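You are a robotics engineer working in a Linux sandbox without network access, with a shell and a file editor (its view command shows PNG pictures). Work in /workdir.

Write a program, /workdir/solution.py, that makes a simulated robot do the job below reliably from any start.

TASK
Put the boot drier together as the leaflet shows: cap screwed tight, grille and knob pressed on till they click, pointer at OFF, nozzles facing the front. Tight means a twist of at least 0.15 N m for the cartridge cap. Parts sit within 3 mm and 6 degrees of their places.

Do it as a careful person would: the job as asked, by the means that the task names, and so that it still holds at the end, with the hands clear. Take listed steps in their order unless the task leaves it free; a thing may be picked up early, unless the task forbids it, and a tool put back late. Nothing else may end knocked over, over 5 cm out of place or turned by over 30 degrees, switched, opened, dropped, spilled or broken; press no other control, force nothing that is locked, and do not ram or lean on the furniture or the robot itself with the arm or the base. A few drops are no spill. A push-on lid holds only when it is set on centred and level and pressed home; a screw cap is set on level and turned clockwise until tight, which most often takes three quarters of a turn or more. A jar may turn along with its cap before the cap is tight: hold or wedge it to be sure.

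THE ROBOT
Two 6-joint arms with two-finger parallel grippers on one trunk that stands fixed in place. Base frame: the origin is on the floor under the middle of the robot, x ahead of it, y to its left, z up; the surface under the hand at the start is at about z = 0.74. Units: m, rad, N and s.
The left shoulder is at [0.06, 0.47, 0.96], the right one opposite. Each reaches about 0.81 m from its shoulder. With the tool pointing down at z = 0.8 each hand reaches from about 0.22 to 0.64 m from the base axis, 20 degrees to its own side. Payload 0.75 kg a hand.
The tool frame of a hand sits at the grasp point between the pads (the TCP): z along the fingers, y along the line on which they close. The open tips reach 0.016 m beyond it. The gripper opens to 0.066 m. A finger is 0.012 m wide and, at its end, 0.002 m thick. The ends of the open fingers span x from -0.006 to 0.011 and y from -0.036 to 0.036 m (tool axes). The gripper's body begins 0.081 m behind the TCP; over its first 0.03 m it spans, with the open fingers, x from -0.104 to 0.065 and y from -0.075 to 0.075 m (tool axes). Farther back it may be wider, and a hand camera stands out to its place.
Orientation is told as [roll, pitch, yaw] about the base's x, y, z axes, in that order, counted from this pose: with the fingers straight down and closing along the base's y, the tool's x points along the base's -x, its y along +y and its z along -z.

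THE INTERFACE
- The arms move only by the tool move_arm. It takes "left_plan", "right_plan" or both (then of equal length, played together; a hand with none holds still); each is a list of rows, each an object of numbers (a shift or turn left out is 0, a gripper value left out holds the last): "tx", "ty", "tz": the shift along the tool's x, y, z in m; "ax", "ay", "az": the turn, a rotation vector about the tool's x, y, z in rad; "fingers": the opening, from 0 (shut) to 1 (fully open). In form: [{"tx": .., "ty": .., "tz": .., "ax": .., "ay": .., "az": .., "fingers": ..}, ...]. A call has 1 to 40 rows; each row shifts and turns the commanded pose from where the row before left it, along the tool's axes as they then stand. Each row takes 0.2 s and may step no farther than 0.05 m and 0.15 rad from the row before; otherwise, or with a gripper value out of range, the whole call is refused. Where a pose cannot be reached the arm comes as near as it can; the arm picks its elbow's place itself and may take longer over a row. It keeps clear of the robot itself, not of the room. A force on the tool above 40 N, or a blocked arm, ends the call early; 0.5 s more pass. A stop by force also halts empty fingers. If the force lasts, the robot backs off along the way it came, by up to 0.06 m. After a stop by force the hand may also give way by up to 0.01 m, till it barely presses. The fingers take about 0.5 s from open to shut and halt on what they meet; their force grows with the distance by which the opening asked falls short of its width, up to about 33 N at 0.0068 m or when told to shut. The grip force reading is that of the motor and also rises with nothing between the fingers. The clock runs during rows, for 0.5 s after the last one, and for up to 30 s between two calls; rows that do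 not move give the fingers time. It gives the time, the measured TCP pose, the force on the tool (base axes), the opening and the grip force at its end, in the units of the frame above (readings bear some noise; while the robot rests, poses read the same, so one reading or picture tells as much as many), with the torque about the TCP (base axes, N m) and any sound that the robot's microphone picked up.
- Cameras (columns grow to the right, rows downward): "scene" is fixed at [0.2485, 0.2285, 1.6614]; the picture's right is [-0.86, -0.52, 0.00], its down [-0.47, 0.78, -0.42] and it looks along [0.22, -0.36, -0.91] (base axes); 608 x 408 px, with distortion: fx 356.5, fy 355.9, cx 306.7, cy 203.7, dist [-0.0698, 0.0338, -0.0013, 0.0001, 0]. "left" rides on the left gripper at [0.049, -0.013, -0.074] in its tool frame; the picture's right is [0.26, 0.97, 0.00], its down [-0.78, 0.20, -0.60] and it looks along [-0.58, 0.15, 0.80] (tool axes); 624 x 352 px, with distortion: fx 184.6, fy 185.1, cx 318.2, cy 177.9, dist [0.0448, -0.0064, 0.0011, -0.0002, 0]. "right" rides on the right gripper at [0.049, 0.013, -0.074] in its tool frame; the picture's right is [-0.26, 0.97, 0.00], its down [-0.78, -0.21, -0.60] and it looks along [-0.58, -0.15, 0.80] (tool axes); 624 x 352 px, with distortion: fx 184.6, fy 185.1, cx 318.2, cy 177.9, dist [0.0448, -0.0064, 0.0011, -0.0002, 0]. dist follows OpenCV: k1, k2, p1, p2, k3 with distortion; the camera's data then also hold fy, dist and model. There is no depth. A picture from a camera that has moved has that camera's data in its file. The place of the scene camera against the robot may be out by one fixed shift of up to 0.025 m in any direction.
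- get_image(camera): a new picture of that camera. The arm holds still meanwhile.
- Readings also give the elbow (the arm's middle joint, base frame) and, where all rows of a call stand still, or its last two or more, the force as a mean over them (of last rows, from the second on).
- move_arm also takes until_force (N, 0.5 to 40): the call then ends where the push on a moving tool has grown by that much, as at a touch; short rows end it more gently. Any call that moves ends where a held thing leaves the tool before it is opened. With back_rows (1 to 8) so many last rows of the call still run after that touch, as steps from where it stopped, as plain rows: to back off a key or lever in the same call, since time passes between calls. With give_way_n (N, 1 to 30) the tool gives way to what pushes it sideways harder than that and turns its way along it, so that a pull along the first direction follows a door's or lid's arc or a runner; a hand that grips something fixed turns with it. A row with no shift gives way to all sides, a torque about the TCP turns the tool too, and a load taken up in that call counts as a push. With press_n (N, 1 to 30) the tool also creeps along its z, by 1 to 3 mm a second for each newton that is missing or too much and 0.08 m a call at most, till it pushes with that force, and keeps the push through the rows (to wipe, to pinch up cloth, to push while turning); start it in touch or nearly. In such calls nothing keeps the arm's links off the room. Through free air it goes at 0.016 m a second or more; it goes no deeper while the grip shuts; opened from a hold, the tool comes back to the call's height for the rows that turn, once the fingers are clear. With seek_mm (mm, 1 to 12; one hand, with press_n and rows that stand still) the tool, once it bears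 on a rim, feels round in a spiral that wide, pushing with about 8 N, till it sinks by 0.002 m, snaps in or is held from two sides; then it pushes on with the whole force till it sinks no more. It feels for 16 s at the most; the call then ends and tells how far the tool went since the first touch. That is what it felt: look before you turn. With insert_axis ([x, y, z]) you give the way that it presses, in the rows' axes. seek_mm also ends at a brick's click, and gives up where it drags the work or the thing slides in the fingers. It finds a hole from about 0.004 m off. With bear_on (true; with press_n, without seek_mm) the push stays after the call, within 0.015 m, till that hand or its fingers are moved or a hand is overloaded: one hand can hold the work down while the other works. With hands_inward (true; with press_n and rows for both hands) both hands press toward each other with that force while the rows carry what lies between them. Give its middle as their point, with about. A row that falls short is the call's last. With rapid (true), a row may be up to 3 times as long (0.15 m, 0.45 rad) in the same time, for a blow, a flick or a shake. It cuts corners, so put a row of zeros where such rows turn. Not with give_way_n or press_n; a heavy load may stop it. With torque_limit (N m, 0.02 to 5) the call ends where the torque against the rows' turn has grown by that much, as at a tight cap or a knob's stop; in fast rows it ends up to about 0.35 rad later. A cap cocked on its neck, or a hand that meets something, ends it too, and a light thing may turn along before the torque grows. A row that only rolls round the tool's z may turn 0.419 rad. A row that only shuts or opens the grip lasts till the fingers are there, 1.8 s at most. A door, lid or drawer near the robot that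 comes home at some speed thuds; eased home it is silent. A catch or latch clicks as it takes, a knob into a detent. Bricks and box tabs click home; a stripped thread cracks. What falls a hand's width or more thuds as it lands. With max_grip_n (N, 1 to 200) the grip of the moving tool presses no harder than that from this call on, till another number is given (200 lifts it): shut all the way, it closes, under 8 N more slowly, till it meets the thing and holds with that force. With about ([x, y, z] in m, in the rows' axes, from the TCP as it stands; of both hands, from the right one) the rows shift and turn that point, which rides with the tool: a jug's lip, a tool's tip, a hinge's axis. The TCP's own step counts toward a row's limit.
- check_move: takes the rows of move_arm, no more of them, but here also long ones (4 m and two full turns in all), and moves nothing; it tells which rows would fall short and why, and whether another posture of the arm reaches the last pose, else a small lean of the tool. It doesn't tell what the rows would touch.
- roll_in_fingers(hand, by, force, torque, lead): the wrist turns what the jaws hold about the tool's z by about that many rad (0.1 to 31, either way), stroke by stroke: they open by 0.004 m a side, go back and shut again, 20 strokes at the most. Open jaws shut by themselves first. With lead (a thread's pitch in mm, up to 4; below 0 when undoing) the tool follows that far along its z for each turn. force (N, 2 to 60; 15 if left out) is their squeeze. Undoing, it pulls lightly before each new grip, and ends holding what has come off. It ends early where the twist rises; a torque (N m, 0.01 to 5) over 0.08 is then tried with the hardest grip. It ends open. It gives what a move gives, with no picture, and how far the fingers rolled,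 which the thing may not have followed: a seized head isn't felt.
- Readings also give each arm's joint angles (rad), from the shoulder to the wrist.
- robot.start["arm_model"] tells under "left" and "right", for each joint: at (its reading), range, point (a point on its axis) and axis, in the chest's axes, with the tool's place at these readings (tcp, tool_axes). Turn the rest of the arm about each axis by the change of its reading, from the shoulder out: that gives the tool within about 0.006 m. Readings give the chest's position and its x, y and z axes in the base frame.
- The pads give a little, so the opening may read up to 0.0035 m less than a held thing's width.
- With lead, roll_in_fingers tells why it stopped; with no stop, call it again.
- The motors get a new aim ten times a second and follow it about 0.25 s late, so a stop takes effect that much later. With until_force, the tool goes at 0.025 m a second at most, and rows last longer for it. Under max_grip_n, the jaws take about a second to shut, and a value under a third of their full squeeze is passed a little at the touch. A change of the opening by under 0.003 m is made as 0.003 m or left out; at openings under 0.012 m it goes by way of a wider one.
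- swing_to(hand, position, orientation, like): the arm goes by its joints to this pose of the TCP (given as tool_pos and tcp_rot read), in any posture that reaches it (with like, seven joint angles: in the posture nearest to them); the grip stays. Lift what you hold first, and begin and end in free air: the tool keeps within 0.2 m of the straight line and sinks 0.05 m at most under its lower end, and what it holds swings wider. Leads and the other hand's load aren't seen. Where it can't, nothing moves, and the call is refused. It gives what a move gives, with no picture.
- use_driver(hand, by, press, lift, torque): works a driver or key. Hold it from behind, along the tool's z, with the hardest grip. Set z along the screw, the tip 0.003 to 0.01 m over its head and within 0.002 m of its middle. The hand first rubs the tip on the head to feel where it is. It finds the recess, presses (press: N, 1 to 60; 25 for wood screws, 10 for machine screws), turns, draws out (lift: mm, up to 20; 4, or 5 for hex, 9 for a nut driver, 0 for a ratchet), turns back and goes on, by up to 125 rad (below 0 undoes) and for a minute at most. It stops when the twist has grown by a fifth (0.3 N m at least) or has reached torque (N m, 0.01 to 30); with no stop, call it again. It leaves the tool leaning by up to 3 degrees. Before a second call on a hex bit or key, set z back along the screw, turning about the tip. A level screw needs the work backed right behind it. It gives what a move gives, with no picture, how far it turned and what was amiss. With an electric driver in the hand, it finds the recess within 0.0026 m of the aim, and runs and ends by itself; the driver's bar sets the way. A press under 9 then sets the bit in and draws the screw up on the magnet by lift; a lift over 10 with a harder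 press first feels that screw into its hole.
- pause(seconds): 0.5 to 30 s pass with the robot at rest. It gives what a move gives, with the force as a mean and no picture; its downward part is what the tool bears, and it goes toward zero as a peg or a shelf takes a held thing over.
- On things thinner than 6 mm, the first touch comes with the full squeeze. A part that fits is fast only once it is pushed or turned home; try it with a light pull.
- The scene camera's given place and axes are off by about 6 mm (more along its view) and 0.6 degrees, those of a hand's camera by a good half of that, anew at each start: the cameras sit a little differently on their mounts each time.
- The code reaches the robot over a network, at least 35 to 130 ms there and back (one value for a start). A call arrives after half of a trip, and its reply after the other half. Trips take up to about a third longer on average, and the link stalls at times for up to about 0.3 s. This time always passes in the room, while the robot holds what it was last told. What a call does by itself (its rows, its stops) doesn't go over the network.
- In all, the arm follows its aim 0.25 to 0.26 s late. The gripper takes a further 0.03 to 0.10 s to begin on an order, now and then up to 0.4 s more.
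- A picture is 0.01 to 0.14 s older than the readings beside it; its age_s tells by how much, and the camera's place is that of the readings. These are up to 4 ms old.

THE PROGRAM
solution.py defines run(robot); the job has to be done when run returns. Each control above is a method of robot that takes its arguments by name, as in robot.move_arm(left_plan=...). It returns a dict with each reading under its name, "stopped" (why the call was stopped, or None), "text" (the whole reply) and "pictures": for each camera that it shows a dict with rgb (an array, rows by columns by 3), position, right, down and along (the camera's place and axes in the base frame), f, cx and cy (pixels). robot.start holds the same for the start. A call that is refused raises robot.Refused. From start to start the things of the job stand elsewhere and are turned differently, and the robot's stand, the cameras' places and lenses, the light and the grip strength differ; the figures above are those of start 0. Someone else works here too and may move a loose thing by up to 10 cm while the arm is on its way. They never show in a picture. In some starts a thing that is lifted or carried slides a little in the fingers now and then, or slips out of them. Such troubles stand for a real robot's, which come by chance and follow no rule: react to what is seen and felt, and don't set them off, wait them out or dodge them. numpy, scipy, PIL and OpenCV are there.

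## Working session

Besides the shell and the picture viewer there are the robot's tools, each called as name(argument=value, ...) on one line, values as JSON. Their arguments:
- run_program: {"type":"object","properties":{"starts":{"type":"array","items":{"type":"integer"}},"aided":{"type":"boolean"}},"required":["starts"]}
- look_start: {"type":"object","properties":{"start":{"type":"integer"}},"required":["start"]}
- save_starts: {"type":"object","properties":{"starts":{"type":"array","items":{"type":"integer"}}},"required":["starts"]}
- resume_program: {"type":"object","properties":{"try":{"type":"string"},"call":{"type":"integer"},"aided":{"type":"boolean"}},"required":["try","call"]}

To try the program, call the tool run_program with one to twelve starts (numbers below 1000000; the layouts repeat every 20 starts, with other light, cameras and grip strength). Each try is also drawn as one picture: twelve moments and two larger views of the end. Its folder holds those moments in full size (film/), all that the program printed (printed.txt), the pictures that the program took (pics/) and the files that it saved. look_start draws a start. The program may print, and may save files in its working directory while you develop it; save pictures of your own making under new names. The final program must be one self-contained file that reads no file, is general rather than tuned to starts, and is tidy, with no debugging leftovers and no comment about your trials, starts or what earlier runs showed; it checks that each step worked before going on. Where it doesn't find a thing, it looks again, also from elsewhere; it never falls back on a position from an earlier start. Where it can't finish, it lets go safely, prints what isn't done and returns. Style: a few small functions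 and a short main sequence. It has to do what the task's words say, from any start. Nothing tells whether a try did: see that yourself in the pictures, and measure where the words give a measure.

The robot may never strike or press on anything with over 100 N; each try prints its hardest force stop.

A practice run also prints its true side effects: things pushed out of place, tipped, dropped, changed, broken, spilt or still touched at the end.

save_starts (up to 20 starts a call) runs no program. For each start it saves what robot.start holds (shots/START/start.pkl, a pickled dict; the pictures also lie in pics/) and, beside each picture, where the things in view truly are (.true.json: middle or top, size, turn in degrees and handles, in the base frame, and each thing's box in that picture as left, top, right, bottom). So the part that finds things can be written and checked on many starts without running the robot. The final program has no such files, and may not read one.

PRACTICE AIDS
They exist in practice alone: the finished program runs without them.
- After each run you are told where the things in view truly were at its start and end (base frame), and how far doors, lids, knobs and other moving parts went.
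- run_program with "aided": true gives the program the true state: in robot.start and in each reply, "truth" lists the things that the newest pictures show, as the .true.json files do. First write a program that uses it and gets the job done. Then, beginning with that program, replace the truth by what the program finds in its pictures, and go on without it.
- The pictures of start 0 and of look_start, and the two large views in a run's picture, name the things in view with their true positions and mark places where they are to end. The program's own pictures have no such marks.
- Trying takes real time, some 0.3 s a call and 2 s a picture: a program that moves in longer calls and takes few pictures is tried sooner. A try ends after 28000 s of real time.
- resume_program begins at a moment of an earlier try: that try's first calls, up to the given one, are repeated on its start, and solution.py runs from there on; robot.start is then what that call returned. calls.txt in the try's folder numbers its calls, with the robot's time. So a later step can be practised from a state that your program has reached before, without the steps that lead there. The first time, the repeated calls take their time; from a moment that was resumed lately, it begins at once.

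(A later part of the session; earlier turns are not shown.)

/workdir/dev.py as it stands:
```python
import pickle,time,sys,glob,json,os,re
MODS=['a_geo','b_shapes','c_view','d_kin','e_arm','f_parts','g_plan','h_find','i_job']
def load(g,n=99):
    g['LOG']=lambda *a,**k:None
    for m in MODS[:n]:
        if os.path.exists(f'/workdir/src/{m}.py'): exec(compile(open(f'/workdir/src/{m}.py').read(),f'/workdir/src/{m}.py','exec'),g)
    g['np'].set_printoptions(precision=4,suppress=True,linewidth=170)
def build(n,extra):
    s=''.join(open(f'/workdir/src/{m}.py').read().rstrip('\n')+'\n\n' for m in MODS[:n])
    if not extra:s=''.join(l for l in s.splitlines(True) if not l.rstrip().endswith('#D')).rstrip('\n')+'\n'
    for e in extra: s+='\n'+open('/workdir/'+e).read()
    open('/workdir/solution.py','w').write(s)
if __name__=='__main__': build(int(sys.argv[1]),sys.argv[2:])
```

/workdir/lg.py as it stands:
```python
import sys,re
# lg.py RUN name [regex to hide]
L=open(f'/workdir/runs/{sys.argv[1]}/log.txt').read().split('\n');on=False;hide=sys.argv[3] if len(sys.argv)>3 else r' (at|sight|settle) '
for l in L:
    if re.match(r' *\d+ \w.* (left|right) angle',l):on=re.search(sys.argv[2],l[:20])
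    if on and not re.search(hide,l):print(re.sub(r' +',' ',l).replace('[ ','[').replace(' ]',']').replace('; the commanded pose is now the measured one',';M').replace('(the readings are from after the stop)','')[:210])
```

```bash
cd /workdir && for s in 215 220 223 231; do echo "== $s"; grep -E 'BIAS|seen in| seek |lower|angle|>>>' runs/036_start$s/log.txt | sed -E 's/ (left|right) angle.*//; s/ +/ /g; s/\[ /[/g; s/ lower (\S+).*/ lower \1/; s/^ ?[0-9]+ //' | tr '\n' ';' | sed -E 's/;(air duct|shoe nozzle|knob)/\n\1/g' | grep -E 'BIAS|seen' | cut -c1-330; done; echo; python3 lg.py 036_start223 knob ' (at|sight|settle|arrive|drier|dip|seen|seek|shut|from) |move_arm\] the' | cut -c1-120 | head -48
```

```text
== 215
filter;lower 1.5;grille;lower -0.1;grille;cartridge;lower -0.7;cap;drip catcher;seek [0. 0.8 -3.8];seen in [0.6 -0.6 3. 0.4 -2.6 0. ];lower 2.5
air duct;BIAS [-1. 6.7 0. ];seek [-1. 1.9 -2. ];lower 0.0
air duct;BIAS [0.7 6.4 0. ];seek [7.8 11. 0.4];lower 1.0;brace;lower 2.1
shoe nozzle;BIAS [0.1 -4.2 0. ];lower 0.5
shoe nozzle;BIAS [-1.6 5.3 0. ];seek [0.9 -3.2 1.5];seek [5.7 -6.7 1.6];lower 2.2;
== 220
air duct;BIAS [0.3 6.4 0. ];seek [-9.1 11.1 -0.3];seek [-3.8 2.8 -3. ];seen in [-2. 7.4 24.6 4.2 0.2 3.7];lower -0.7
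air duct;BIAS [-1.7 -6.3 0. ];seek [3.2 -2.8 -1.6];lower 20.5;seek [2.3 -1.8 -6.1];seen in [2.8 -18.4 26.8 -4.9 -0. 1.2];lower 2.6;brace;lower 0.7;brace;lower 0.8
shoe nozzle;BIAS [-1.1 4.5 0. ];seek [1.7 7.9 -5.2];seen in [0.3 7.2 17.4 -15.8 -0.9 -1.5];lower 1.8
shoe nozzle;BIAS [0.4 4.5 0. ];seek [-2.3 9.2 -10.8];seen in [-1.9 12.6 10. -16.4 1.1 1.2];seek [2.4 0.8 -19.3];seen in [0.1 -0.5 0.7 -0. 0.2 -1.2];lower 1.5;
== 223
filter;seek [-0.3 0.4 -6.5];seen in [0.5 -0.3 3.4 -0.4 1.1 0. ];lower 3.0
air duct;lower 1.1;grille;cartridge;lower 1.6;cap;seek [1. 1.3 -4.9];seen in [-0.3 -0. 5.6 -1.8 0.9 -0.5];drip catcher;lower -0.0
knob;seek [-0.3 0.7 -8. ];seen in [-0.1 0.5 1. 0.9 0.1 0.4];on top;>>> Trying again: the knob doesn't sit right for pressing
knob;seek [-0.4 0.3 -8.5];seen in [-0.5 0.1 1.3 0. 0.1 0. ];on top;>>> Trying again: the knob doesn't sit right for pressing
air duct;BIAS [-2.2 5.3 0. ];seek [2. 11.5 -1.6];lower 0.4
air duct;BIAS [1.2 -5.9 0. ];seek [-15.6 -2.4 1.2];seek [-5.3 0.3 -24. ];seen in [-0.4 -1. 0.6 -0. -0.5 -0.5];lower 1.6;brace;lower 0.5
shoe nozzle;BIAS [2.3 -4.1 0. ];seek [1.5 -1.3 -2. ];lower 1.3
shoe nozzle;BIAS [-0.9 5.3 0. ];seek [1.8 3.8 -6.2];seen in [0.5 4.5 16.8 -18.4 -0.1 -0.4];lower 2.3;
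== 231
air duct;BIAS [1. 6.1 0. ];seek [2.7 2.3 0. ];lower 0.3
air duct;BIAS [1.3 4.3 0. ];seek [3. -5.6 -5.8];seen in [0.9 0.7 20.7 -2.2 -2.3 0. ];lower 1.1;brace;lower 1.4
shoe nozzle;BIAS [0.3 5.7 0. ];seek [1.5 -1.9 -8.9];seen in [2. 2.2 16.1 -20.3 -0.2 0.3];lower 0.5
shoe nozzle;BIAS [2.2 7. 0. ];seek [-2.3 6.9 -7.3];seen in [0.3 9. 15.6 -19.1 0.2 -0.5];lower 1.0;

205 knob right angle 210 w 32 h 10 aside 0 ahead 0 lean -8 open 48 cost 0.1 to [97.2 -44. 61. 0.]
219 held 0.74 158 [-0.1 0.1 -0.1 0.2 0.6 -0.6] slid 0.74 157 [0.1 -0.1 -1.2 0. 1.4 0.] #48
221 held 0.78 158 [0. 0. 0.2 -0.1 0.3 -0.5] slid 0.76 160 [-0. 0. 0.2 -0. 0.4 -0.7] #49
227 held 0.77 159 [0. 0.1 0.1 -0. 0.6 0.1] slid 0.79 156 [0. 0.1 -0. -0.2 1. -0.1] #50
228 held 0.77 158 [0. -0. -0. -0.1 0.2 -0.1] slid 0.79 156 [0. -0. -0.1 -0.2 0.4 -0.3] #51
228 askew 0.3 [-0. 0.5 1. 1.1 -0.1 0.3]
229 press 6 [91.8 -44.9 85.1] [-1.4, -0.5, 12.6] False
231 held 0.77 157 [-0. 0. 0. -0.1 0.3 -0.1] slid 0.78 156 [0. 0. -0.1 -0.2 0.5 -0.1] #52
231 askew 0.2 [-0.2 0.4 0.9 1.4 -0.2 0.2]
232 press 12 [91.7 -44.8 85.] [-3.7, -2.7, 18.2] False
235 on top right angle 30 w 0 h 28 aside 0 ahead 0 lean 0 open 0
237 after 0.84 114 [-0.1 -0.5 -0.2 0.1 0.2 -7.1] other 0.86 112 [-0.2 -0.5 -0.6 0.1 0.5 -7.7] #53
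239 after 0.82 101 [-0.1 -0.5 -0.3 0.1 0.3 -7.3] other 0.85 101 [-0.1 -0.5 -1. 0.1 0.9 -7.7] #54
239 >>> Trying again: the knob doesn't sit right for pressing
239 knob right angle 180 w 32 h 10 aside 0 ahead 0 lean 0 open 48 cost 0.0 to [97.2 -44. 61. 0.]
253 held 0.78 151 [0.2 0.1 -0.2 -0.1 0.2 0.4] slid 0.80 150 [0.2 0.1 -0.4 -0.2 0.3 0.2] #59
255 held 0.81 152 [-0. -0. 0.2 -0.2 0. -0.4] slid 0.81 151 [-0. -0. 0.2 -0.2 -0. -0.5] #60
261 held 0.77 150 [0.1 -0. -0.1 -0.2 -0.2 -0.3] slid 0.77 150 [0.2 -0. -0.1 -0.2 -0.3 -0.5] #61
262 held 0.76 150 [0. 0. -0. 0. -0. -0.] slid 0.77 150 [0. -0. -0. -0.1 -0.1 -0.] #62
262 askew 0.0 [-0.5 0.2 1.2 0. 0.1 0.]
263 press 6 [93.1 -42.9 84.1] [-0.6, -0.7, 11.9] False
265 held 0.78 149 [0. 0. -0. -0.1 -0. -0.2] slid 0.78 149 [0. 0. 0. -0.2 -0. -0.2] #63
265 askew -0.3 [-0.5 0.2 1.1 0.2 0.3 -0.3]
266 press 12 [93.1 -42.8 84.] [-3.7, -3.8, 15.2] False
269 on top right angle 30 w 0 h 28 aside 0 ahead 0 lean 0 open 0
271 after 0.81 115 [0.2 -0.1 -0.2 0.1 0.2 -5.9] other 0.83 112 [0.3 -0. -0.6 0.3 0.5 -5.9] #64
273 after 0.82 102 [0.3 -0. -0.2 -0. 0.5 -4.7] other 0.87 102 [0.4 0. -1.7 0. 1.4 -4.6] #65
273 >>> Trying again: the knob doesn't sit right for pressing
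273 knob right angle 195 w 32 h 10 aside 0 ahead 0 lean 0 open 48 cost 0.0 to [97.2 -44. 61. 0.]
287 held 0.77 169 [0.1 0. -0.9 -0. 0.3 0.6] slid 0.78 165 [0.2 -0. -1.1 -0.2 0.7 0.7] #70
289 held 0.72 168 [-0.1 0.1 0.4 -0.1 0.1 -0.7] slid 0.69 164 [0.6 -0.1 -0.8 -0. 4.6 -7.] #71
292 held 0.76 167 [-0.1 0. 0.3 -0.1 0. -0.1] slid 0.76 168 [-0.1 0. 0.3 -0.1 0. -0.4] #72
292 askew -0.2 [0.4 -0.7 6.2 -0.1 0.2 -0.2]
293 press 6 [91.9 -43.9 85.] [-2.5, -2.1, 11.6] False
295 held 0.80 164 [0. 0. -0.1 -0. -0. 0.3] slid 0.80 164 [0.1 -0. -0.1 -0. -0.1 0.6] #73
295 askew -0.1 [0.6 -0.4 1.4 -0.1 0.1 -0.1]
296 press 12 [91.9 -43.5 84.8] [-3.1, -3.1, 18.5] False
299 on top right angle 30 w 0 h 28 aside 0 ahead 0 lean 0 open 0
301 after 0.82 114 [-0.4 -0.3 -0.4 0.1 0.2 -2.3] other 0.82 115 [-0.5 -0.3 -0.6 0.3 0.6 -2.1] #74
303 after 0.82 104 [-0.4 -0.2 -0.3 0.1 0.4 -2.2] other 0.87 101 [-0.2 0. -2.5 0.5 1.5 -1.5] #75
303 >>> Trying again: the knob doesn't sit right for pressing
303 knob right angle 30 w 32 h 10 aside 0 ahead 0 lean 0 open 48 cost 0.0 to [97.2 -44. 61. 0.]
317 held 0.79 155 [0.6 0. -1. 0.1 0.3 -3.9] slid 0.76 149 [1.3 0.1 -2. -0.3 4.5 -2.3] #80
319 held 0.80 154 [0. 0. -0. 0. 0.1 -0.3] slid 0.79 156 [0. 0. -0. -0. 0.1 -0.3] #81
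322 held 0.75 154 [-0.1 0. 0.6 -0. -0.3 1.1] slid 0.74 156 [-0.2 0.1 0.9 -0. -0.5 1.1] #82
322 askew 1.1 [0.1 -0.7 2.5 0.1 -1.1 1.1]
323 press 6 [95.8 -41.9 85.3] [-4.8, -7.0, 12.9] False
325 held 0.74 154 [-0. 0. 0.1 0.1 0.1 -0.2] slid 0.75 156 [-0. 0. 0.2 0.1 0.2 -0.5] #83
```

```bash
cd /workdir && cp -r src src_v11 && python3 dev.py 9 && awk 'length>120' solution.py; python3 t65.py; python3 dev.py 9 dbg.py
```

```text
unused run
route 31 lines
tour 27 lines
coloured_like unused {'layer'}
undefined set()
```

run_program(starts=[235,237,238,239,241,242,244,247,249,253])

```text
start 235: the program ran to its end; ended at 906 s after 433 calls; force stops 1, the hardest at 40 N; side effects: none; picture: runs/037_start235/film.png
truly, at the start (base frame, m): boot drier base middle [0.454, -0.07, 0.775], turned -87.0 degrees; pleated air filter middle [0.319, 0.089, 0.75], turned -76.0 degrees; scent cartridge middle [0.575, 0.159, 0.765], turned 96.0 degrees; drip catcher middle [0.518, -0.37, 0.749], turned 0.0 degrees; air duct middle [0.39, 0.196, 0.819], turned 173.0 degrees; shoe nozzle middle [0.495, 0.126, 0.774], turned -88.0 degrees; air duct middle [0.586, -0.191, 0.819], turned -107.0 degrees; shoe nozzle middle [0.538, -0.276, 0.774], turned -42.0 degrees; duct brace middle [0.321, -0.099, 0.747], turned -91.0 degrees; filter grille middle [0.418, 0.12, 0.747], turned -90.0 degrees; cartridge cap middle [0.489, 0.19, 0.753], turned -85.0 degrees; timer knob middle [0.311, -0.305, 0.75], turned -158.0 degrees; green lace strap middle [0.345, 0.287, 0.757], turned -90.0 degrees; white lace strap middle [0.385, 0.287, 0.757], turned -90.0 degrees; red lace strap middle [0.425, 0.287, 0.757], turned -90.0 degrees; blue lace strap middle [0.465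, 0.287, 0.757], turned -90.0 degrees
truly, at the end (base frame, m): boot drier base middle [0.454, -0.07, 0.775], turned -87.0 degrees; pleated air filter middle [0.495, -0.067, 0.799], turned -87.0 degrees; drip catcher middle [0.415, -0.072, 0.802], turned 93.0 degrees; air duct middle [0.489, 0.013, 0.853], turned -87.0 degrees; shoe nozzle middle [0.487, 0.013, 0.947], turned -87.0 degrees; air duct middle [0.499, -0.147, 0.853], turned -86.0 degrees; shoe nozzle middle [0.497, -0.147, 0.947], turned -86.0 degrees; duct brace middle [0.495, -0.066, 0.906], turned 94.0 degrees; filter grille middle [0.494, -0.068, 0.808], turned -87.0 degrees; cartridge cap middle [0.409, 0.024, 0.814], turned -93.0 degrees; timer knob middle [0.416, -0.169, 0.811], turned -87.0 degrees; tongue of the washed left trainer middle [0.462, 0.402, 0.828], turned to -0.0 degrees (shut 0.0, open 50.0); red polish tin middle [0.335, -0.465, 0.748], turned -90.0 degrees; green lace strap middle [0.345, 0.287, 0.757], turned -90.0 degrees; white lace strap middle [0.385, 0.287, 0.757], turned -90.0 degrees; suede brush middle [0.418, -0.465, 0.749], turned -90.0 degrees
truly, parts that move: tongue of the washed left trainer turns from 0 (shut) to 50 (open) degrees: -0 at the start, -0 to -0 on the way, -0 at the end; brown box left back ear turns from 90 (shut) to 0 (open) degrees: 0 at the start, 0 to 0 on the way, 0 at the end; brown box left front ear turns from 90 (shut) to 0 (open) degrees: -0 at the start, -0 to -0 on the way, -0 at the end
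calls 430 real 978 s cpu 127 MB 303
The boot drier is put together.

start 237: the program ran to its end; ended at 912 s after 422 calls; force stops 2, the hardest at 40 N; side effects: none; picture: runs/037_start237/film.png
truly, at the start (base frame, m): boot drier base middle [0.455, -0.024, 0.775], turned -92.0 degrees; pleated air filter middle [0.356, 0.255, 0.75], turned 6.0 degrees; scent cartridge middle [0.569, 0.075, 0.765], turned -99.0 degrees; drip catcher middle [0.364, -0.329, 0.749], turned -178.0 degrees; air duct middle [0.695, 0.258, 0.819], turned -46.0 degrees; shoe nozzle middle [0.518, 0.164, 0.774], turned -120.0 degrees; air duct middle [0.559, -0.319, 0.819], turned -130.0 degrees; shoe nozzle middle [0.52, -0.21, 0.774], turned -79.0 degrees; duct brace middle [0.306, -0.074, 0.747], turned -87.0 degrees; filter grille middle [0.413, 0.169, 0.747], turned -88.0 degrees; cartridge cap middle [0.589, 0.211, 0.753], turned -84.0 degrees; timer knob middle [0.428, -0.248, 0.75], turned -17.0 degrees; tongue of the washed left trainer middle [0.462, 0.452, 0.828], turned to -0.0 degrees (shut 0.0, open 50.0); suede brush middle [0.418, -0.415, 0.749], turned -90.0 degrees; washed left trainer middle [0.46, 0.454, 0.801], turned 90.0 degrees; red polish tin middle [0.335, -0.415, 0.748], turned -90.0 degrees
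truly, at the end (base frame, m): boot drier base middle [0.458, -0.028, 0.775], turned -92.0 degrees; pleated air filter middle [0.498, -0.03, 0.799], turned 87.0 degrees; drip catcher middle [0.418, -0.027, 0.802], turned 88.0 degrees; air duct middle [0.502, 0.051, 0.853], turned -92.0 degrees; shoe nozzle middle [0.5, 0.051, 0.947], turned -93.0 degrees; air duct middle [0.496, -0.109, 0.853], turned -92.0 degrees; shoe nozzle middle [0.493, -0.109, 0.947], turned -92.0 degrees; duct brace middle [0.499, -0.03, 0.906], turned 88.0 degrees; filter grille middle [0.498, -0.029, 0.808], turned -93.0 degrees; cartridge cap middle [0.423, 0.071, 0.814], turned -6.0 degrees; timer knob middle [0.41, -0.123, 0.811], turned -95.0 degrees; tongue of the washed left trainer middle [0.462, 0.452, 0.828], turned to -0.0 degrees (shut 0.0, open 50.0); green lace strap middle [0.345, 0.337, 0.757], turned -90.0 degrees; red polish tin middle [0.335, -0.415, 0.748], turned -90.0 degrees; white lace strap middle [0.385, 0.337, 0.757], turned -90.0 degrees; brown box left front ear middle [0.36, -0.517, 0.741], turned to -0.0 degrees (shut 90.0, open 0.0)
truly, parts that move: tongue of the washed left trainer turns from 0 (shut) to 50 (open) degrees: -0 at the start, -0 to -0 on the way, -0 at the end; brown box left front ear turns from 90 (shut) to 0 (open) degrees: -0 at the start, -0 to -0 on the way, -0 at the end; brown box left back ear turns from 90 (shut) to 0 (open) degrees: 0 at the start, 0 to 0 on the way, 0 at the end
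Trying again: the grille doesn't sit right for pressing
calls 419 real 969 s cpu 125 MB 310
The boot drier is put together.

start 238: the program ran to its end; ended at 1004 s after 474 calls; force stops 1, the hardest at 40 N; side effects: none; picture: runs/037_start238/film.png
truly, at the start (base frame, m): boot drier base middle [0.399, 0.01, 0.775], turned -88.0 degrees; pleated air filter middle [0.293, 0.204, 0.75], turned -115.0 degrees; scent cartridge middle [0.534, 0.0, 0.765], turned 115.0 degrees; drip catcher middle [0.489, -0.208, 0.749], turned -79.0 degrees; air duct middle [0.63, 0.283, 0.819], turned -159.0 degrees; shoe nozzle middle [0.463, 0.202, 0.774], turned -143.0 degrees; air duct middle [0.405, -0.258, 0.819], turned -5.0 degrees; shoe nozzle middle [0.376, -0.171, 0.774], turned -80.0 degrees; duct brace middle [0.259, 0.047, 0.747], turned -92.0 degrees; filter grille middle [0.374, 0.253, 0.747], turned -103.0 degrees; cartridge cap middle [0.522, 0.294, 0.753], turned -91.0 degrees; timer knob middle [0.305, -0.247, 0.75], turned -160.0 degrees; red lace strap middle [0.375, 0.387, 0.757], turned -90.0 degrees; blue lace strap middle [0.415, 0.387, 0.757], turned -90.0 degrees; white lace strap middle [0.335, 0.387, 0.757], turned -90.0 degrees; yellow lace strap middle [0.455, 0.387, 0.757], turned -90.0 degrees
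truly, at the end (base frame, m): boot drier base middle [0.398, 0.01, 0.775], turned -88.0 degrees; pleated air filter middle [0.439, 0.011, 0.799], turned 91.0 degrees; drip catcher middle [0.359, 0.01, 0.802], turned 92.0 degrees; air duct middle [0.436, 0.091, 0.853], turned 92.0 degrees; shoe nozzle middle [0.434, 0.091, 0.947], turned -88.0 degrees; air duct middle [0.441, -0.068, 0.853], turned -89.0 degrees; shoe nozzle middle [0.438, -0.068, 0.947], turned -89.0 degrees; duct brace middle [0.438, 0.012, 0.906], turned 92.0 degrees; filter grille middle [0.438, 0.011, 0.808], turned 91.0 degrees; cartridge cap middle [0.356, 0.106, 0.814], turned -26.0 degrees; timer knob middle [0.357, -0.088, 0.811], turned -88.0 degrees; tongue of the washed left trainer middle [0.412, 0.502, 0.828], turned to -0.0 degrees (shut 0.0, open 50.0); green lace strap middle [0.295, 0.387, 0.757], turned -90.0 degrees; white lace strap middle [0.335, 0.387, 0.757], turned -90.0 degrees; red polish tin middle [0.285, -0.365, 0.748], turned -90.0 degrees; brown box left front ear middle [0.31, -0.467, 0.741], turned to -0.0 degrees (shut 90.0, open 0.0)
truly, parts that move: tongue of the washed left trainer turns from 0 (shut) to 50 (open) degrees: -0 at the start, -0 to -0 on the way, -0 at the end; brown box left side turns from 90 (shut) to 0 (open) degrees: 0 at the start, 0 to 0 on the way, 0 at the end; brown box left back ear turns from 90 (shut) to 0 (open) degrees: 0 at the start, 0 to 0 on the way, 0 at the end; brown box left lid wing turns from 90 (shut) to 0 (open) degrees: 0 at the start, 0 to 0 on the way, 0 at the end; brown box left front ear turns from 90 (shut) to 0 (open) degrees: -0 at the start, -0 to -0 on the way, -0 at the end
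Trying again: the shoe nozzle is not in the fingers
Trying again: the shoe nozzle is no longer where it was
calls 471 real 1022 s cpu 212 MB 309
The boot drier is put together.

start 239: the program ran to its end; ended at 766 s after 391 calls; force stops 0; side effects: none; picture: runs/037_start239/film.png
truly, at the start (base frame, m): boot drier base middle [0.475, -0.017, 0.775], turned -88.0 degrees; pleated air filter middle [0.298, 0.165, 0.75], turned -92.0 degrees; scent cartridge middle [0.593, 0.029, 0.765], turned 117.0 degrees; drip catcher middle [0.471, -0.3, 0.749], turned 174.0 degrees; air duct middle [0.623, 0.239, 0.819], turned 4.0 degrees; shoe nozzle middle [0.527, 0.172, 0.774], turned -162.0 degrees; air duct middle [0.598, -0.221, 0.819], turned -154.0 degrees; shoe nozzle middle [0.503, -0.212, 0.774], turned -66.0 degrees; duct brace middle [0.326, -0.009, 0.747], turned -85.0 degrees; filter grille middle [0.418, 0.17, 0.747], turned -87.0 degrees; cartridge cap middle [0.456, 0.249, 0.753], turned 55.0 degrees; timer knob middle [0.32, -0.224, 0.75], turned -138.0 degrees; green lace strap middle [0.345, 0.337, 0.757], turned -90.0 degrees; red polish tin middle [0.335, -0.415, 0.748], turned -90.0 degrees; white lace strap middle [0.385, 0.337, 0.757], turned -90.0 degrees; red lace strap middle [0.425, 0.337, 0.757], turned -90.0 degrees
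truly, at the end (base frame, m): boot drier base middle [0.475, -0.017, 0.775], turned -88.0 degrees; pleated air filter middle [0.515, -0.016, 0.799], turned -87.0 degrees; drip catcher middle [0.435, -0.018, 0.802], turned 92.0 degrees; air duct middle [0.512, 0.064, 0.853], turned -88.0 degrees; shoe nozzle middle [0.51, 0.064, 0.947], turned -88.0 degrees; air duct middle [0.519, -0.095, 0.853], turned -88.0 degrees; shoe nozzle middle [0.516, -0.096, 0.947], turned -88.0 degrees; duct brace middle [0.516, -0.016, 0.906], turned 92.0 degrees; filter grille middle [0.515, -0.015, 0.808], turned -88.0 degrees; cartridge cap middle [0.431, 0.078, 0.814], turned 63.0 degrees; timer knob middle [0.435, -0.116, 0.811], turned -86.0 degrees; tongue of the washed left trainer middle [0.462, 0.452, 0.828], turned to -0.0 degrees (shut 0.0, open 50.0); green lace strap middle [0.345, 0.337, 0.757], turned -90.0 degrees; red polish tin middle [0.335, -0.415, 0.748], turned -90.0 degrees; white lace strap middle [0.385, 0.337, 0.757], turned -90.0 degrees; brown box left front ear middle [0.36, -0.517, 0.741], turned to -0.0 degrees (shut 90.0, open 0.0)
truly, parts that move: tongue of the washed left trainer turns from 0 (shut) to 50 (open) degrees: -0 at the start, -0 to -0 on the way, -0 at the end; brown box left front ear turns from 90 (shut) to 0 (open) degrees: -0 at the start, -0 to -0 on the way, -0 at the end
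calls 388 real 778 s cpu 96 MB 310
The boot drier is put together.

start 241: the program ran to its end; ended at 943 s after 476 calls; force stops 0; side effects: none; picture: runs/037_start241/film.png
truly, at the start (base frame, m): boot drier base middle [0.37, 0.055, 0.775], turned -89.0 degrees; pleated air filter middle [0.234, 0.344, 0.75], turned 92.0 degrees; scent cartridge middle [0.543, 0.34, 0.765], turned -81.0 degrees; drip catcher middle [0.331, -0.175, 0.749], turned 108.0 degrees; air duct middle [0.336, 0.347, 0.819], turned -177.0 degrees; shoe nozzle middle [0.394, 0.247, 0.774], turned 135.0 degrees; air duct middle [0.508, -0.201, 0.819], turned -139.0 degrees; shoe nozzle middle [0.414, -0.163, 0.774], turned -84.0 degrees; duct brace middle [0.237, 0.164, 0.747], turned -87.0 degrees; filter grille middle [0.309, 0.254, 0.747], turned -76.0 degrees; cartridge cap middle [0.446, 0.335, 0.753], turned 159.0 degrees; timer knob middle [0.219, -0.152, 0.75], turned -174.0 degrees; leaflet middle [0.59, 0.089, 0.88], turned -85.0 degrees; suede brush middle [0.318, -0.315, 0.749], turned -90.0 degrees; red polish tin middle [0.235, -0.315, 0.748], turned -90.0 degrees; spare laces middle [0.395, -0.315, 0.748], turned -90.0 degrees
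truly, at the end (base frame, m): boot drier base middle [0.37, 0.054, 0.775], turned -89.0 degrees; pleated air filter middle [0.41, 0.055, 0.799], turned -89.0 degrees; drip catcher middle [0.329, 0.053, 0.802], turned -89.0 degrees; air duct middle [0.408, 0.135, 0.853], turned 91.0 degrees; shoe nozzle middle [0.406, 0.135, 0.947], turned -89.0 degrees; air duct middle [0.412, -0.025, 0.853], turned -89.0 degrees; shoe nozzle middle [0.409, -0.026, 0.947], turned -89.0 degrees; duct brace middle [0.41, 0.055, 0.906], turned -89.0 degrees; filter grille middle [0.41, 0.055, 0.808], turned 91.0 degrees; cartridge cap middle [0.328, 0.15, 0.814], turned 149.0 degrees; timer knob middle [0.327, -0.044, 0.811], turned -87.0 degrees; tongue of the washed left trainer middle [0.361, 0.552, 0.828], turned to -0.0 degrees (shut 0.0, open 50.0); green lace strap middle [0.245, 0.437, 0.757], turned -90.0 degrees; white lace strap middle [0.285, 0.437, 0.757], turned -90.0 degrees; red lace strap middle [0.325, 0.437, 0.757], turned -90.0 degrees; brown box left front ear middle [0.261, -0.417, 0.741], turned to -0.0 degrees (shut 90.0, open 0.0)
truly, parts that move: tongue of the washed left trainer turns from 0 (shut) to 50 (open) degrees: -0 at the start, -0 to -0 on the way, -0 at the end; brown box left front ear turns from 90 (shut) to 0 (open) degrees: -0 at the start, -0 to -0 on the way, -0 at the end; brown box wall top turns from 90 (shut) to 0 (open) degrees: -0 at the start, -0 to -0 on the way, -0 at the end; brown box left back ear turns from 90 (shut) to 0 (open) degrees: 0 at the start, 0 to 0 on the way, 0 at the end; brown box left lid wing turns from 90 (shut) to 0 (open) degrees: 0 at the start, 0 to 0 on the way, 0 at the end; brown box front wall turns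 from 90 (shut) to 0 (open) degrees: -0 at the start, -0 to -0 on the way, -0 at the end
Trying again: the cartridge is not in its place
Trying again: the cartridge is not in its place
Trying again: the drip catcher is no longer where it was
calls 473 real 939 s cpu 131 MB 304
The boot drier is put together.

start 242: the program ran to its end; ended at 803 s after 402 calls; force stops 0; side effects: none; picture: runs/037_start242/film.png
truly, at the start (base frame, m): boot drier base middle [0.362, -0.018, 0.775], turned -90.0 degrees; pleated air filter middle [0.501, 0.029, 0.75], turned -121.0 degrees; scent cartridge middle [0.489, 0.247, 0.765], turned 166.0 degrees; drip catcher middle [0.318, -0.225, 0.749], turned -92.0 degrees; air duct middle [0.509, 0.148, 0.819], turned -87.0 degrees; shoe nozzle middle [0.428, 0.176, 0.774], turned -116.0 degrees; air duct middle [0.478, -0.326, 0.819], turned 53.0 degrees; shoe nozzle middle [0.394, -0.248, 0.774], turned -75.0 degrees; duct brace middle [0.235, 0.035, 0.747], turned -93.0 degrees; filter grille middle [0.325, 0.205, 0.747], turned -99.0 degrees; cartridge cap middle [0.4, 0.243, 0.753], turned -90.0 degrees; timer knob middle [0.203, -0.23, 0.75], turned 74.0 degrees; leaflet middle [0.634, -0.035, 0.88], turned -90.0 degrees; blue lace strap middle [0.365, 0.337, 0.757], turned -90.0 degrees; red lace strap middle [0.325, 0.337, 0.757], turned -90.0 degrees; yellow lace strap middle [0.405, 0.337, 0.757], turned -90.0 degrees
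truly, at the end (base frame, m): boot drier base middle [0.362, -0.016, 0.775], turned -90.0 degrees; pleated air filter middle [0.402, -0.017, 0.799], turned -90.0 degrees; drip catcher middle [0.323, -0.016, 0.802], turned 90.0 degrees; air duct middle [0.402, 0.064, 0.853], turned -90.0 degrees; shoe nozzle middle [0.399, 0.064, 0.947], turned -90.0 degrees; air duct middle [0.403, -0.097, 0.853], turned 90.0 degrees; shoe nozzle middle [0.4, -0.097, 0.947], turned -90.0 degrees; duct brace middle [0.403, -0.017, 0.906], turned -90.0 degrees; filter grille middle [0.402, -0.016, 0.808], turned 90.0 degrees; cartridge cap middle [0.322, 0.081, 0.814], turned -102.0 degrees; timer knob middle [0.319, -0.114, 0.811], turned -92.0 degrees; tongue of the washed left trainer middle [0.362, 0.452, 0.828], turned to -0.0 degrees (shut 0.0, open 50.0); green lace strap middle [0.245, 0.337, 0.757], turned -90.0 degrees; white lace strap middle [0.285, 0.337, 0.757], turned -90.0 degrees; red polish tin middle [0.235, -0.415, 0.748], turned -90.0 degrees; washed left trainer middle [0.36, 0.454, 0.801], turned 90.0 degrees
truly, parts that move: tongue of the washed left trainer turns from 0 (shut) to 50 (open) degrees: -0 at the start, -0 to -0 on the way, -0 at the end; brown box left side turns from 90 (shut) to 0 (open) degrees: 0 at the start, 0 to 0 on the way, 0 at the end; brown box left front ear turns from 90 (shut) to 0 (open) degrees: -0 at the start, -0 to -0 on the way, -0 at the end; brown box left back ear turns from 90 (shut) to 0 (open) degrees: 0 at the start, 0 to 0 on the way, 0 at the end; brown box left lid wing turns from 90 (shut) to 0 (open) degrees: 0 at the start, 0 to 0 on the way, 0 at the end
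calls 399 real 866 s cpu 119 MB 308
The boot drier is put together.

start 244: the program ran to its end; ended at 807 s after 389 calls; force stops 0; side effects: none; picture: runs/037_start244/film.png
truly, at the start (base frame, m): boot drier base middle [0.415, 0.015, 0.775], turned -90.0 degrees; pleated air filter middle [0.552, 0.066, 0.75], turned 164.0 degrees; scent cartridge middle [0.289, 0.215, 0.765], turned -141.0 degrees; drip catcher middle [0.37, -0.236, 0.749], turned -71.0 degrees; air duct middle [0.549, 0.243, 0.819], turned -83.0 degrees; shoe nozzle middle [0.473, 0.215, 0.774], turned 166.0 degrees; air duct middle [0.518, -0.25, 0.819], turned 171.0 degrees; shoe nozzle middle [0.525, -0.167, 0.774], turned 148.0 degrees; duct brace middle [0.264, 0.034, 0.747], turned -86.0 degrees; filter grille middle [0.369, 0.253, 0.747], turned -100.0 degrees; cartridge cap middle [0.458, 0.295, 0.753], turned -92.0 degrees; timer knob middle [0.269, -0.192, 0.75], turned -173.0 degrees; red polish tin middle [0.285, -0.365, 0.748], turned -90.0 degrees; suede brush middle [0.368, -0.365, 0.749], turned -90.0 degrees; spare laces middle [0.445, -0.365, 0.748], turned -90.0 degrees; green lace strap middle [0.295, 0.387, 0.757], turned -90.0 degrees
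truly, at the end (base frame, m): boot drier base middle [0.415, 0.015, 0.775], turned -90.0 degrees; pleated air filter middle [0.455, 0.015, 0.799], turned 90.0 degrees; drip catcher middle [0.376, 0.015, 0.802], turned 90.0 degrees; air duct middle [0.455, 0.095, 0.853], turned -90.0 degrees; shoe nozzle middle [0.452, 0.095, 0.947], turned -90.0 degrees; air duct middle [0.456, -0.065, 0.853], turned -90.0 degrees; shoe nozzle middle [0.453, -0.064, 0.947], turned -90.0 degrees; duct brace middle [0.456, 0.015, 0.906], turned 90.0 degrees; filter grille middle [0.455, 0.015, 0.808], turned 89.0 degrees; cartridge cap middle [0.375, 0.112, 0.814], turned 106.0 degrees; timer knob middle [0.371, -0.082, 0.811], turned -90.0 degrees; tongue of the washed left trainer middle [0.411, 0.502, 0.828], turned to -0.0 degrees (shut 0.0, open 50.0); green lace strap middle [0.295, 0.387, 0.757], turned -90.0 degrees; white lace strap middle [0.335, 0.387, 0.757], turned -90.0 degrees; red polish tin middle [0.285, -0.365, 0.748], turned -90.0 degrees; red lace strap middle [0.375, 0.387, 0.757], turned -90.0 degrees
truly, parts that move: tongue of the washed left trainer turns from 0 (shut) to 50 (open) degrees: -0 at the start, -0 to -0 on the way, -0 at the end; brown box left side turns from 90 (shut) to 0 (open) degrees: 0 at the start, 0 to 0 on the way, 0 at the end; brown box left front ear turns from 90 (shut) to 0 (open) degrees: -0 at the start, -0 to -0 on the way, -0 at the end; brown box left back ear turns from 90 (shut) to 0 (open) degrees: 0 at the start, 0 to 0 on the way, 0 at the end; brown box left lid wing turns from 90 (shut) to 0 (open) degrees: 0 at the start, 0 to 0 on the way, 0 at the end
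calls 386 real 819 s cpu 104 MB 303
The boot drier is put together.

start 247: the program ran to its end; ended at 790 s after 398 calls; force stops 0; side effects: none; picture: runs/037_start247/film.png
truly, at the start (base frame, m): boot drier base middle [0.464, -0.069, 0.775], turned -91.0 degrees; pleated air filter middle [0.32, 0.122, 0.75], turned -87.0 degrees; scent cartridge middle [0.558, 0.134, 0.765], turned 87.0 degrees; drip catcher middle [0.408, -0.304, 0.749], turned -97.0 degrees; air duct middle [0.601, 0.04, 0.819], turned 72.0 degrees; shoe nozzle middle [0.497, 0.113, 0.774], turned -111.0 degrees; air duct middle [0.589, -0.344, 0.819], turned 115.0 degrees; shoe nozzle middle [0.497, -0.312, 0.774], turned -56.0 degrees; duct brace middle [0.313, -0.115, 0.747], turned -82.0 degrees; filter grille middle [0.405, 0.137, 0.747], turned -106.0 degrees; cartridge cap middle [0.488, 0.188, 0.753], turned -77.0 degrees; timer knob middle [0.324, -0.289, 0.75], turned -137.0 degrees; suede brush middle [0.418, -0.465, 0.749], turned -90.0 degrees; spare laces middle [0.495, -0.465, 0.748], turned -90.0 degrees; red polish tin middle [0.335, -0.465, 0.748], turned -90.0 degrees; suede eraser middle [0.572, -0.465, 0.748], turned -90.0 degrees
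truly, at the end (base frame, m): boot drier base middle [0.465, -0.068, 0.775], turned -90.0 degrees; pleated air filter middle [0.505, -0.068, 0.799], turned -90.0 degrees; drip catcher middle [0.426, -0.068, 0.802], turned -90.0 degrees; air duct middle [0.506, 0.012, 0.853], turned 90.0 degrees; shoe nozzle middle [0.503, 0.011, 0.947], turned -90.0 degrees; air duct middle [0.505, -0.148, 0.853], turned -90.0 degrees; shoe nozzle middle [0.502, -0.148, 0.947], turned -90.0 degrees; duct brace middle [0.506, -0.068, 0.906], turned 90.0 degrees; filter grille middle [0.505, -0.068, 0.808], turned -90.0 degrees; cartridge cap middle [0.426, 0.029, 0.814], turned -59.0 degrees; timer knob middle [0.421, -0.165, 0.811], turned -89.0 degrees; tongue of the washed left trainer middle [0.462, 0.402, 0.828], turned to -0.0 degrees (shut 0.0, open 50.0); red polish tin middle [0.335, -0.465, 0.748], turned -90.0 degrees; green lace strap middle [0.345, 0.287, 0.757], turned -90.0 degrees; white lace strap middle [0.385, 0.287, 0.757], turned -90.0 degrees; suede brush middle [0.418, -0.465, 0.749], turned -90.0 degrees
truly, parts that move: tongue of the washed left trainer turns from 0 (shut) to 50 (open) degrees: -0 at the start, -0 to -0 on the way, -0 at the end; brown box left back ear turns from 90 (shut) to 0 (open) degrees: 0 at the start, 0 to 0 on the way, 0 at the end; brown box left side turns from 90 (shut) to 0 (open) degrees: 0 at the start, 0 to 0 on the way, 0 at the end; brown box left lid wing turns from 90 (shut) to 0 (open) degrees: 0 at the start, 0 to 0 on the way, 0 at the end
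calls 395 real 786 s cpu 110 MB 311
The boot drier is put together.

start 249: the program ran to its end; ended at 805 s after 419 calls; force stops 0; side effects: none; picture: runs/037_start249/film.png
truly, at the start (base frame, m): boot drier base middle [0.462, 0.07, 0.775], turned -91.0 degrees; pleated air filter middle [0.336, 0.29, 0.75], turned -90.0 degrees; scent cartridge middle [0.588, 0.16, 0.765], turned -48.0 degrees; drip catcher middle [0.4, -0.22, 0.749], turned -16.0 degrees; air duct middle [0.596, 0.028, 0.819], turned 120.0 degrees; shoe nozzle middle [0.511, 0.272, 0.774], turned -130.0 degrees; air duct middle [0.562, -0.243, 0.819], turned -3.0 degrees; shoe nozzle middle [0.516, -0.115, 0.774], turned -51.0 degrees; duct brace middle [0.326, 0.04, 0.747], turned -84.0 degrees; filter grille middle [0.404, 0.28, 0.747], turned -96.0 degrees; cartridge cap middle [0.5, 0.343, 0.753], turned -90.0 degrees; timer knob middle [0.431, -0.127, 0.75], turned -43.0 degrees; suede brush middle [0.418, -0.315, 0.749], turned -90.0 degrees; red polish tin middle [0.335, -0.315, 0.748], turned -90.0 degrees; spare laces middle [0.495, -0.315, 0.748], turned -90.0 degrees; suede eraser middle [0.572, -0.315, 0.748], turned -90.0 degrees
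truly, at the end (base frame, m): boot drier base middle [0.462, 0.07, 0.775], turned -91.0 degrees; pleated air filter middle [0.502, 0.07, 0.799], turned 89.0 degrees; drip catcher middle [0.423, 0.072, 0.802], turned 89.0 degrees; air duct middle [0.503, 0.15, 0.853], turned 89.0 degrees; shoe nozzle middle [0.501, 0.15, 0.947], turned -91.0 degrees; air duct middle [0.501, -0.01, 0.853], turned -90.0 degrees; shoe nozzle middle [0.499, -0.01, 0.947], turned -91.0 degrees; duct brace middle [0.502, 0.07, 0.906], turned -91.0 degrees; filter grille middle [0.502, 0.07, 0.808], turned 89.0 degrees; cartridge cap middle [0.423, 0.168, 0.814], turned -82.0 degrees; timer knob middle [0.417, -0.026, 0.811], turned -92.0 degrees; green lace strap middle [0.345, 0.437, 0.757], turned -90.0 degrees; tongue of the washed left trainer middle [0.461, 0.552, 0.828], turned to -0.0 degrees (shut 0.0, open 50.0); white lace strap middle [0.385, 0.437, 0.757], turned -90.0 degrees; brown box left front ear middle [0.361, -0.417, 0.741], turned to -0.0 degrees (shut 90.0, open 0.0); red polish tin middle [0.335, -0.315, 0.748], turned -90.0 degrees
truly, parts that move: tongue of the washed left trainer turns from 0 (shut) to 50 (open) degrees: -0 at the start, -0 to -0 on the way, -0 at the end; brown box left front ear turns from 90 (shut) to 0 (open) degrees: -0 at the start, -0 to -0 on the way, -0 at the end; brown box inner wall turns from 90 (shut) to 0 (open) degrees: 0 at the start, 0 to 0 on the way, 0 at the end; brown box left side turns from 90 (shut) to 0 (open) degrees: 0 at the start, 0 to 0 on the way, 0 at the end; brown box left back ear turns from 90 (shut) to 0 (open) degrees: 0 at the start, 0 to 0 on the way, 0 at the end
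Trying again: the knob doesn't sit right for pressing
calls 416 real 822 s cpu 112 MB 309
The boot drier is put together.

start 253: the program ran to its end; ended at 875 s after 442 calls; force stops 2, the hardest at 40 N; side effects: none; picture: runs/037_start253/film.png
truly, at the start (base frame, m): boot drier base middle [0.426, -0.027, 0.775], turned -90.0 degrees; pleated air filter middle [0.284, 0.219, 0.75], turned -76.0 degrees; scent cartridge middle [0.559, 0.084, 0.765], turned -45.0 degrees; drip catcher middle [0.329, -0.317, 0.749], turned -179.0 degrees; air duct middle [0.652, 0.238, 0.819], turned -36.0 degrees; shoe nozzle middle [0.524, 0.169, 0.774], turned -129.0 degrees; air duct middle [0.615, -0.308, 0.819], turned -49.0 degrees; shoe nozzle middle [0.468, -0.226, 0.774], turned -95.0 degrees; duct brace middle [0.274, 0.017, 0.747], turned -83.0 degrees; filter grille middle [0.383, 0.178, 0.747], turned 179.0 degrees; cartridge cap middle [0.49, 0.247, 0.753], turned -175.0 degrees; timer knob middle [0.305, -0.181, 0.75], turned 164.0 degrees; suede brush middle [0.368, -0.415, 0.749], turned -90.0 degrees; white lace strap middle [0.335, 0.337, 0.757], turned -90.0 degrees; red lace strap middle [0.375, 0.337, 0.757], turned -90.0 degrees; green lace strap middle [0.295, 0.337, 0.757], turned -90.0 degrees
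truly, at the end (base frame, m): boot drier base middle [0.43, -0.03, 0.775], turned -91.0 degrees; pleated air filter middle [0.47, -0.031, 0.799], turned 89.0 degrees; drip catcher middle [0.39, -0.029, 0.802], turned -92.0 degrees; air duct middle [0.472, 0.05, 0.853], turned -91.0 degrees; shoe nozzle middle [0.469, 0.05, 0.947], turned -91.0 degrees; air duct middle [0.469, -0.11, 0.853], turned -91.0 degrees; shoe nozzle middle [0.466, -0.111, 0.947], turned -91.0 degrees; duct brace middle [0.47, -0.031, 0.906], turned -91.0 degrees; filter grille middle [0.47, -0.031, 0.808], turned 89.0 degrees; cartridge cap middle [0.392, 0.068, 0.814], turned -164.0 degrees; timer knob middle [0.384, -0.126, 0.811], turned -90.0 degrees; tongue of the washed left trainer middle [0.412, 0.452, 0.828], turned to -0.0 degrees (shut 0.0, open 50.0); green lace strap middle [0.295, 0.337, 0.757], turned -90.0 degrees; white lace strap middle [0.335, 0.337, 0.757], turned -90.0 degrees; red polish tin middle [0.285, -0.415, 0.748], turned -90.0 degrees; red lace strap middle [0.375, 0.337, 0.757], turned -90.0 degrees
truly, parts that move: tongue of the washed left trainer turns from 0 (shut) to 50 (open) degrees: -0 at the start, -0 to -0 on the way, -0 at the end; brown box left front ear turns from 90 (shut) to 0 (open) degrees: -0 at the start, -0 to -0 on the way, -0 at the end; brown box left lid wing turns from 90 (shut) to 0 (open) degrees: 0 at the start, 0 to 0 on the way, 0 at the end
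Trying again: the grille doesn't sit right for pressing
Trying again: the knob doesn't sit right for pressing
calls 439 real 902 s cpu 99 MB 308
The boot drier is put together.
```

```bash
cd /workdir && ls && python3 lg.py 037_start241 cartridge | head -80
```

```text
T.pkl
b1.py
b2.py
b3.py
cal0.py
cal1.pkl
dbg.py
dev.py
e1.py
e10.py
e11.py
e12.py
e13.py
e14.py
e15.py
e16.py
e17.py
e18.py
e19.py
e2.py
e20.py
e21.py
e22.py
e23.py
e24.py
e25.py
e26.py
e27.py
e28.py
e29.py
e3.py
e30.py
e31.py
e32.py
e33.py
e34.py
e35.py
e36.py
e37.py
e38.py
e4.py
e5.py
e6.py
e7.py
e8.py
e9.py
ed.py
f1.py
f2.py
f3.py
fit.py
geo.py
k1.py
k2.py
k3.py
k4.py
kin.py
lg.py
lib0.py
masks0.pkl
mount.pkl
moves0.pkl
moves1.pkl
noz.pkl
nozP.npy
o1.txt
o2.txt
o3.txt
p1.py
p2.py
pics
plot.py
pm.py
res.py
res0.pkl
res1.pkl
res2.pkl
runs
sab.py
sab2.py
sheet.py
shots
solution.py
src
src_v1
src_v10
src_v11
src_v2
src_v3
src_v4
src_v5
src_v6
src_v7
src_v8
src_v9
start0
sv.py
t1.py
t10.py
t11.py
t12.py
t13.py
t14.py
t15.py
t16.py
t17.py
t18.py
t19.py
t2.py
t20.py
t21.py
t22.py
t23.py
t24.py
t25.py
t26.py
t27.py
t28.py
t29.py
t3.py
t30.py
t31.py
t32.py
t33.py
t34.py
t35.py
t36.py
t37.py
t38.py
t39.py
t4.py
t40.py
t41.py
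t42.py
t43.py
t44.py
t45.py
t46.py
t47.py
t48.py
t49.py
t5.py
t50.py
t51.py
t52.py
t53.py
t54.py
t55.py
t56.py
t57.py
t58.py
t59.py
t6.py
t60.py
t61.py
t62.py
t63.py
t64.py
t65.py
t66.py
t67.py
t68.py
t69.py
t7.py
t70.py
t71.py
t72.py
t73.py
t74.py
t8.py
t9.py
truth.py
v
views0.pkl
x0.py
x1.py
x2.py
x3.py
101 cartridge left angle 225 w 25 h 44 aside 0 ahead 0 lean -28 open 41 cost 1.5 to [-97. -40. 30. 60.]
103 arrive [0.6 -2.2 3.3]
112 shut 23.6 of 25.0
115 arrive [0.9 -0.8 2.1]
116 held 0.88 56 [-0.7 -0.1 0.8 0. -0. 0.] slid 0.87 64 [-0.5 -0.1 1. 0.3 -4.8 0.] #26
116 drier 0.88 851 [0.4 -0.5 1.6 -0.1 -0.1 -0.1]
118 held 0.91 57 [0. -0.1 0.3 0. 0. 0.] slid 0.89 64 [0.2 -0.1 0.4 0.2 -5.2 0.1] #27
118 drier 0.84 913 [0.3 -0.6 1.6 -0.3 -0.1 -0.1]
121 dip [-0.7 -0.2 -5.7] [0.8, -2.6, 4.6]
123 lower -0.0 [-1.3, -2.1, 12.5]
126 drier 0.83 1013 [0.3 -0.5 0.7 0. -0. -0.2]
126 after 0.71 47 [0.3 0.4 0.9 -0.2 0.1 -0.] other 0.89 48 [0. 0.6 4.4 0.5 -0.7 -0.] #28
128 drier 0.82 980 [0.4 -0.8 1.2 0. -0. -0.2]
128 after 0.81 43 [0.3 0.5 0.8 -0.2 0. 0.] other 0.94 44 [0.5 0.1 3.8 -0.2 -1. -0.] #29
128 >>> Trying again: the cartridge is not in its place
128 cartridge left angle 15 w 25 h 44 aside 0 ahead 0 lean 0 open 41 cost 0.0 to [-97. -40. 30. 60.]
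130 arrive [-0.1 -0.3 0.7]
139 shut 23.6 of 25.0
141 arrive [-0.6 1. 0.5]
142 held 0.79 116 [0.3 -0.2 -0.6 -0.1 -1.1 -0.] slid 0.79 116 [0.4 -0.2 -0.7 -0.1 -1.2 -0.] #34
142 drier 0.79 610 [-0.6 -0.8 0.4 0.4 -0.2 0.2]
144 held 0.79 115 [-0.1 0.1 0.1 0. -0.1 -0.] slid 0.79 116 [-0.1 0. 0.2 0.1 -0.2 -0.] #35
144 drier 0.71 586 [-0.7 -0. 0.5 0.3 -0.2 -0.]
147 dip [-0.6 -0.2 -5.2] [2.1, -2.0, 4.5]
149 lower 2.3 [1.8, -1.7, 14.7]
152 drier 0.75 593 [-0.6 -1. 0.3 0.4 -0.3 0.2]
152 after 0.79 48 [0.8 0.4 0.9 -0.1 0.4 -0.] other 0.95 48 [1.6 1. 3. 0.9 -1. 0.] #36
154 drier 0.81 634 [-0.6 -0.7 0.2 0.4 -0.2 0.2]
154 after 0.79 41 [0.7 0.4 0.6 -0.1 0.4 -0.] other 0.95 43 [0.9 1.1 3.5 1. -0.4 -0.] #37
154 >>> Trying again: the cartridge is not in its place
154 cartridge left angle 30 w 25 h 44 aside 0 ahead 0 lean 0 open 41 cost 0.0 to [-97. -40. 30. 60.]
156 arrive [-0.1 1.5 1.5]
165 shut 23.6 of 25.0
167 arrive [0.9 0. 1.1]
168 held 0.73 122 [-0.1 -0.1 -0.2 0.4 0.5 -0.] slid 0.73 121 [-0. -0.1 -0.5 0.4 0.7 -0.] #42
168 drier 0.85 608 [-0.9 -0.5 0.2 0.3 -0.3 0.1]
170 held 0.75 122 [0. -0. -0.1 0.1 0. -0.] slid 0.76 122 [0. -0. -0.1 0.1 0. -0.] #43
170 drier 0.78 586 [-0.9 -0.5 0.4 0.3 -0.3 0.1]
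174 dip [-0.9 -0.5 -5.7] [-0.5, -0.3, 2.3]
176 lower 2.6 [1.9, -2.2, 15.1]
179 drier 0.76 586 [-0.7 -0.2 -0. 0.2 -0.2 0.]
179 after 0.81 48 [0.4 0.2 0.9 0. -0. 0.] other 0.95 50 [0.9 0.3 3.1 0.7 -1.2 0.] #44
181 drier 0.74 684 [-0.7 -0.5 0.3 0.4 -0.2 0.1]
181 after 0.80 41 [0.4 0.2 0.6 -0. 0.1 0.] other 0.94 44 [1.7 1. 2.2 1.2 -1.8 -0.] #45
```

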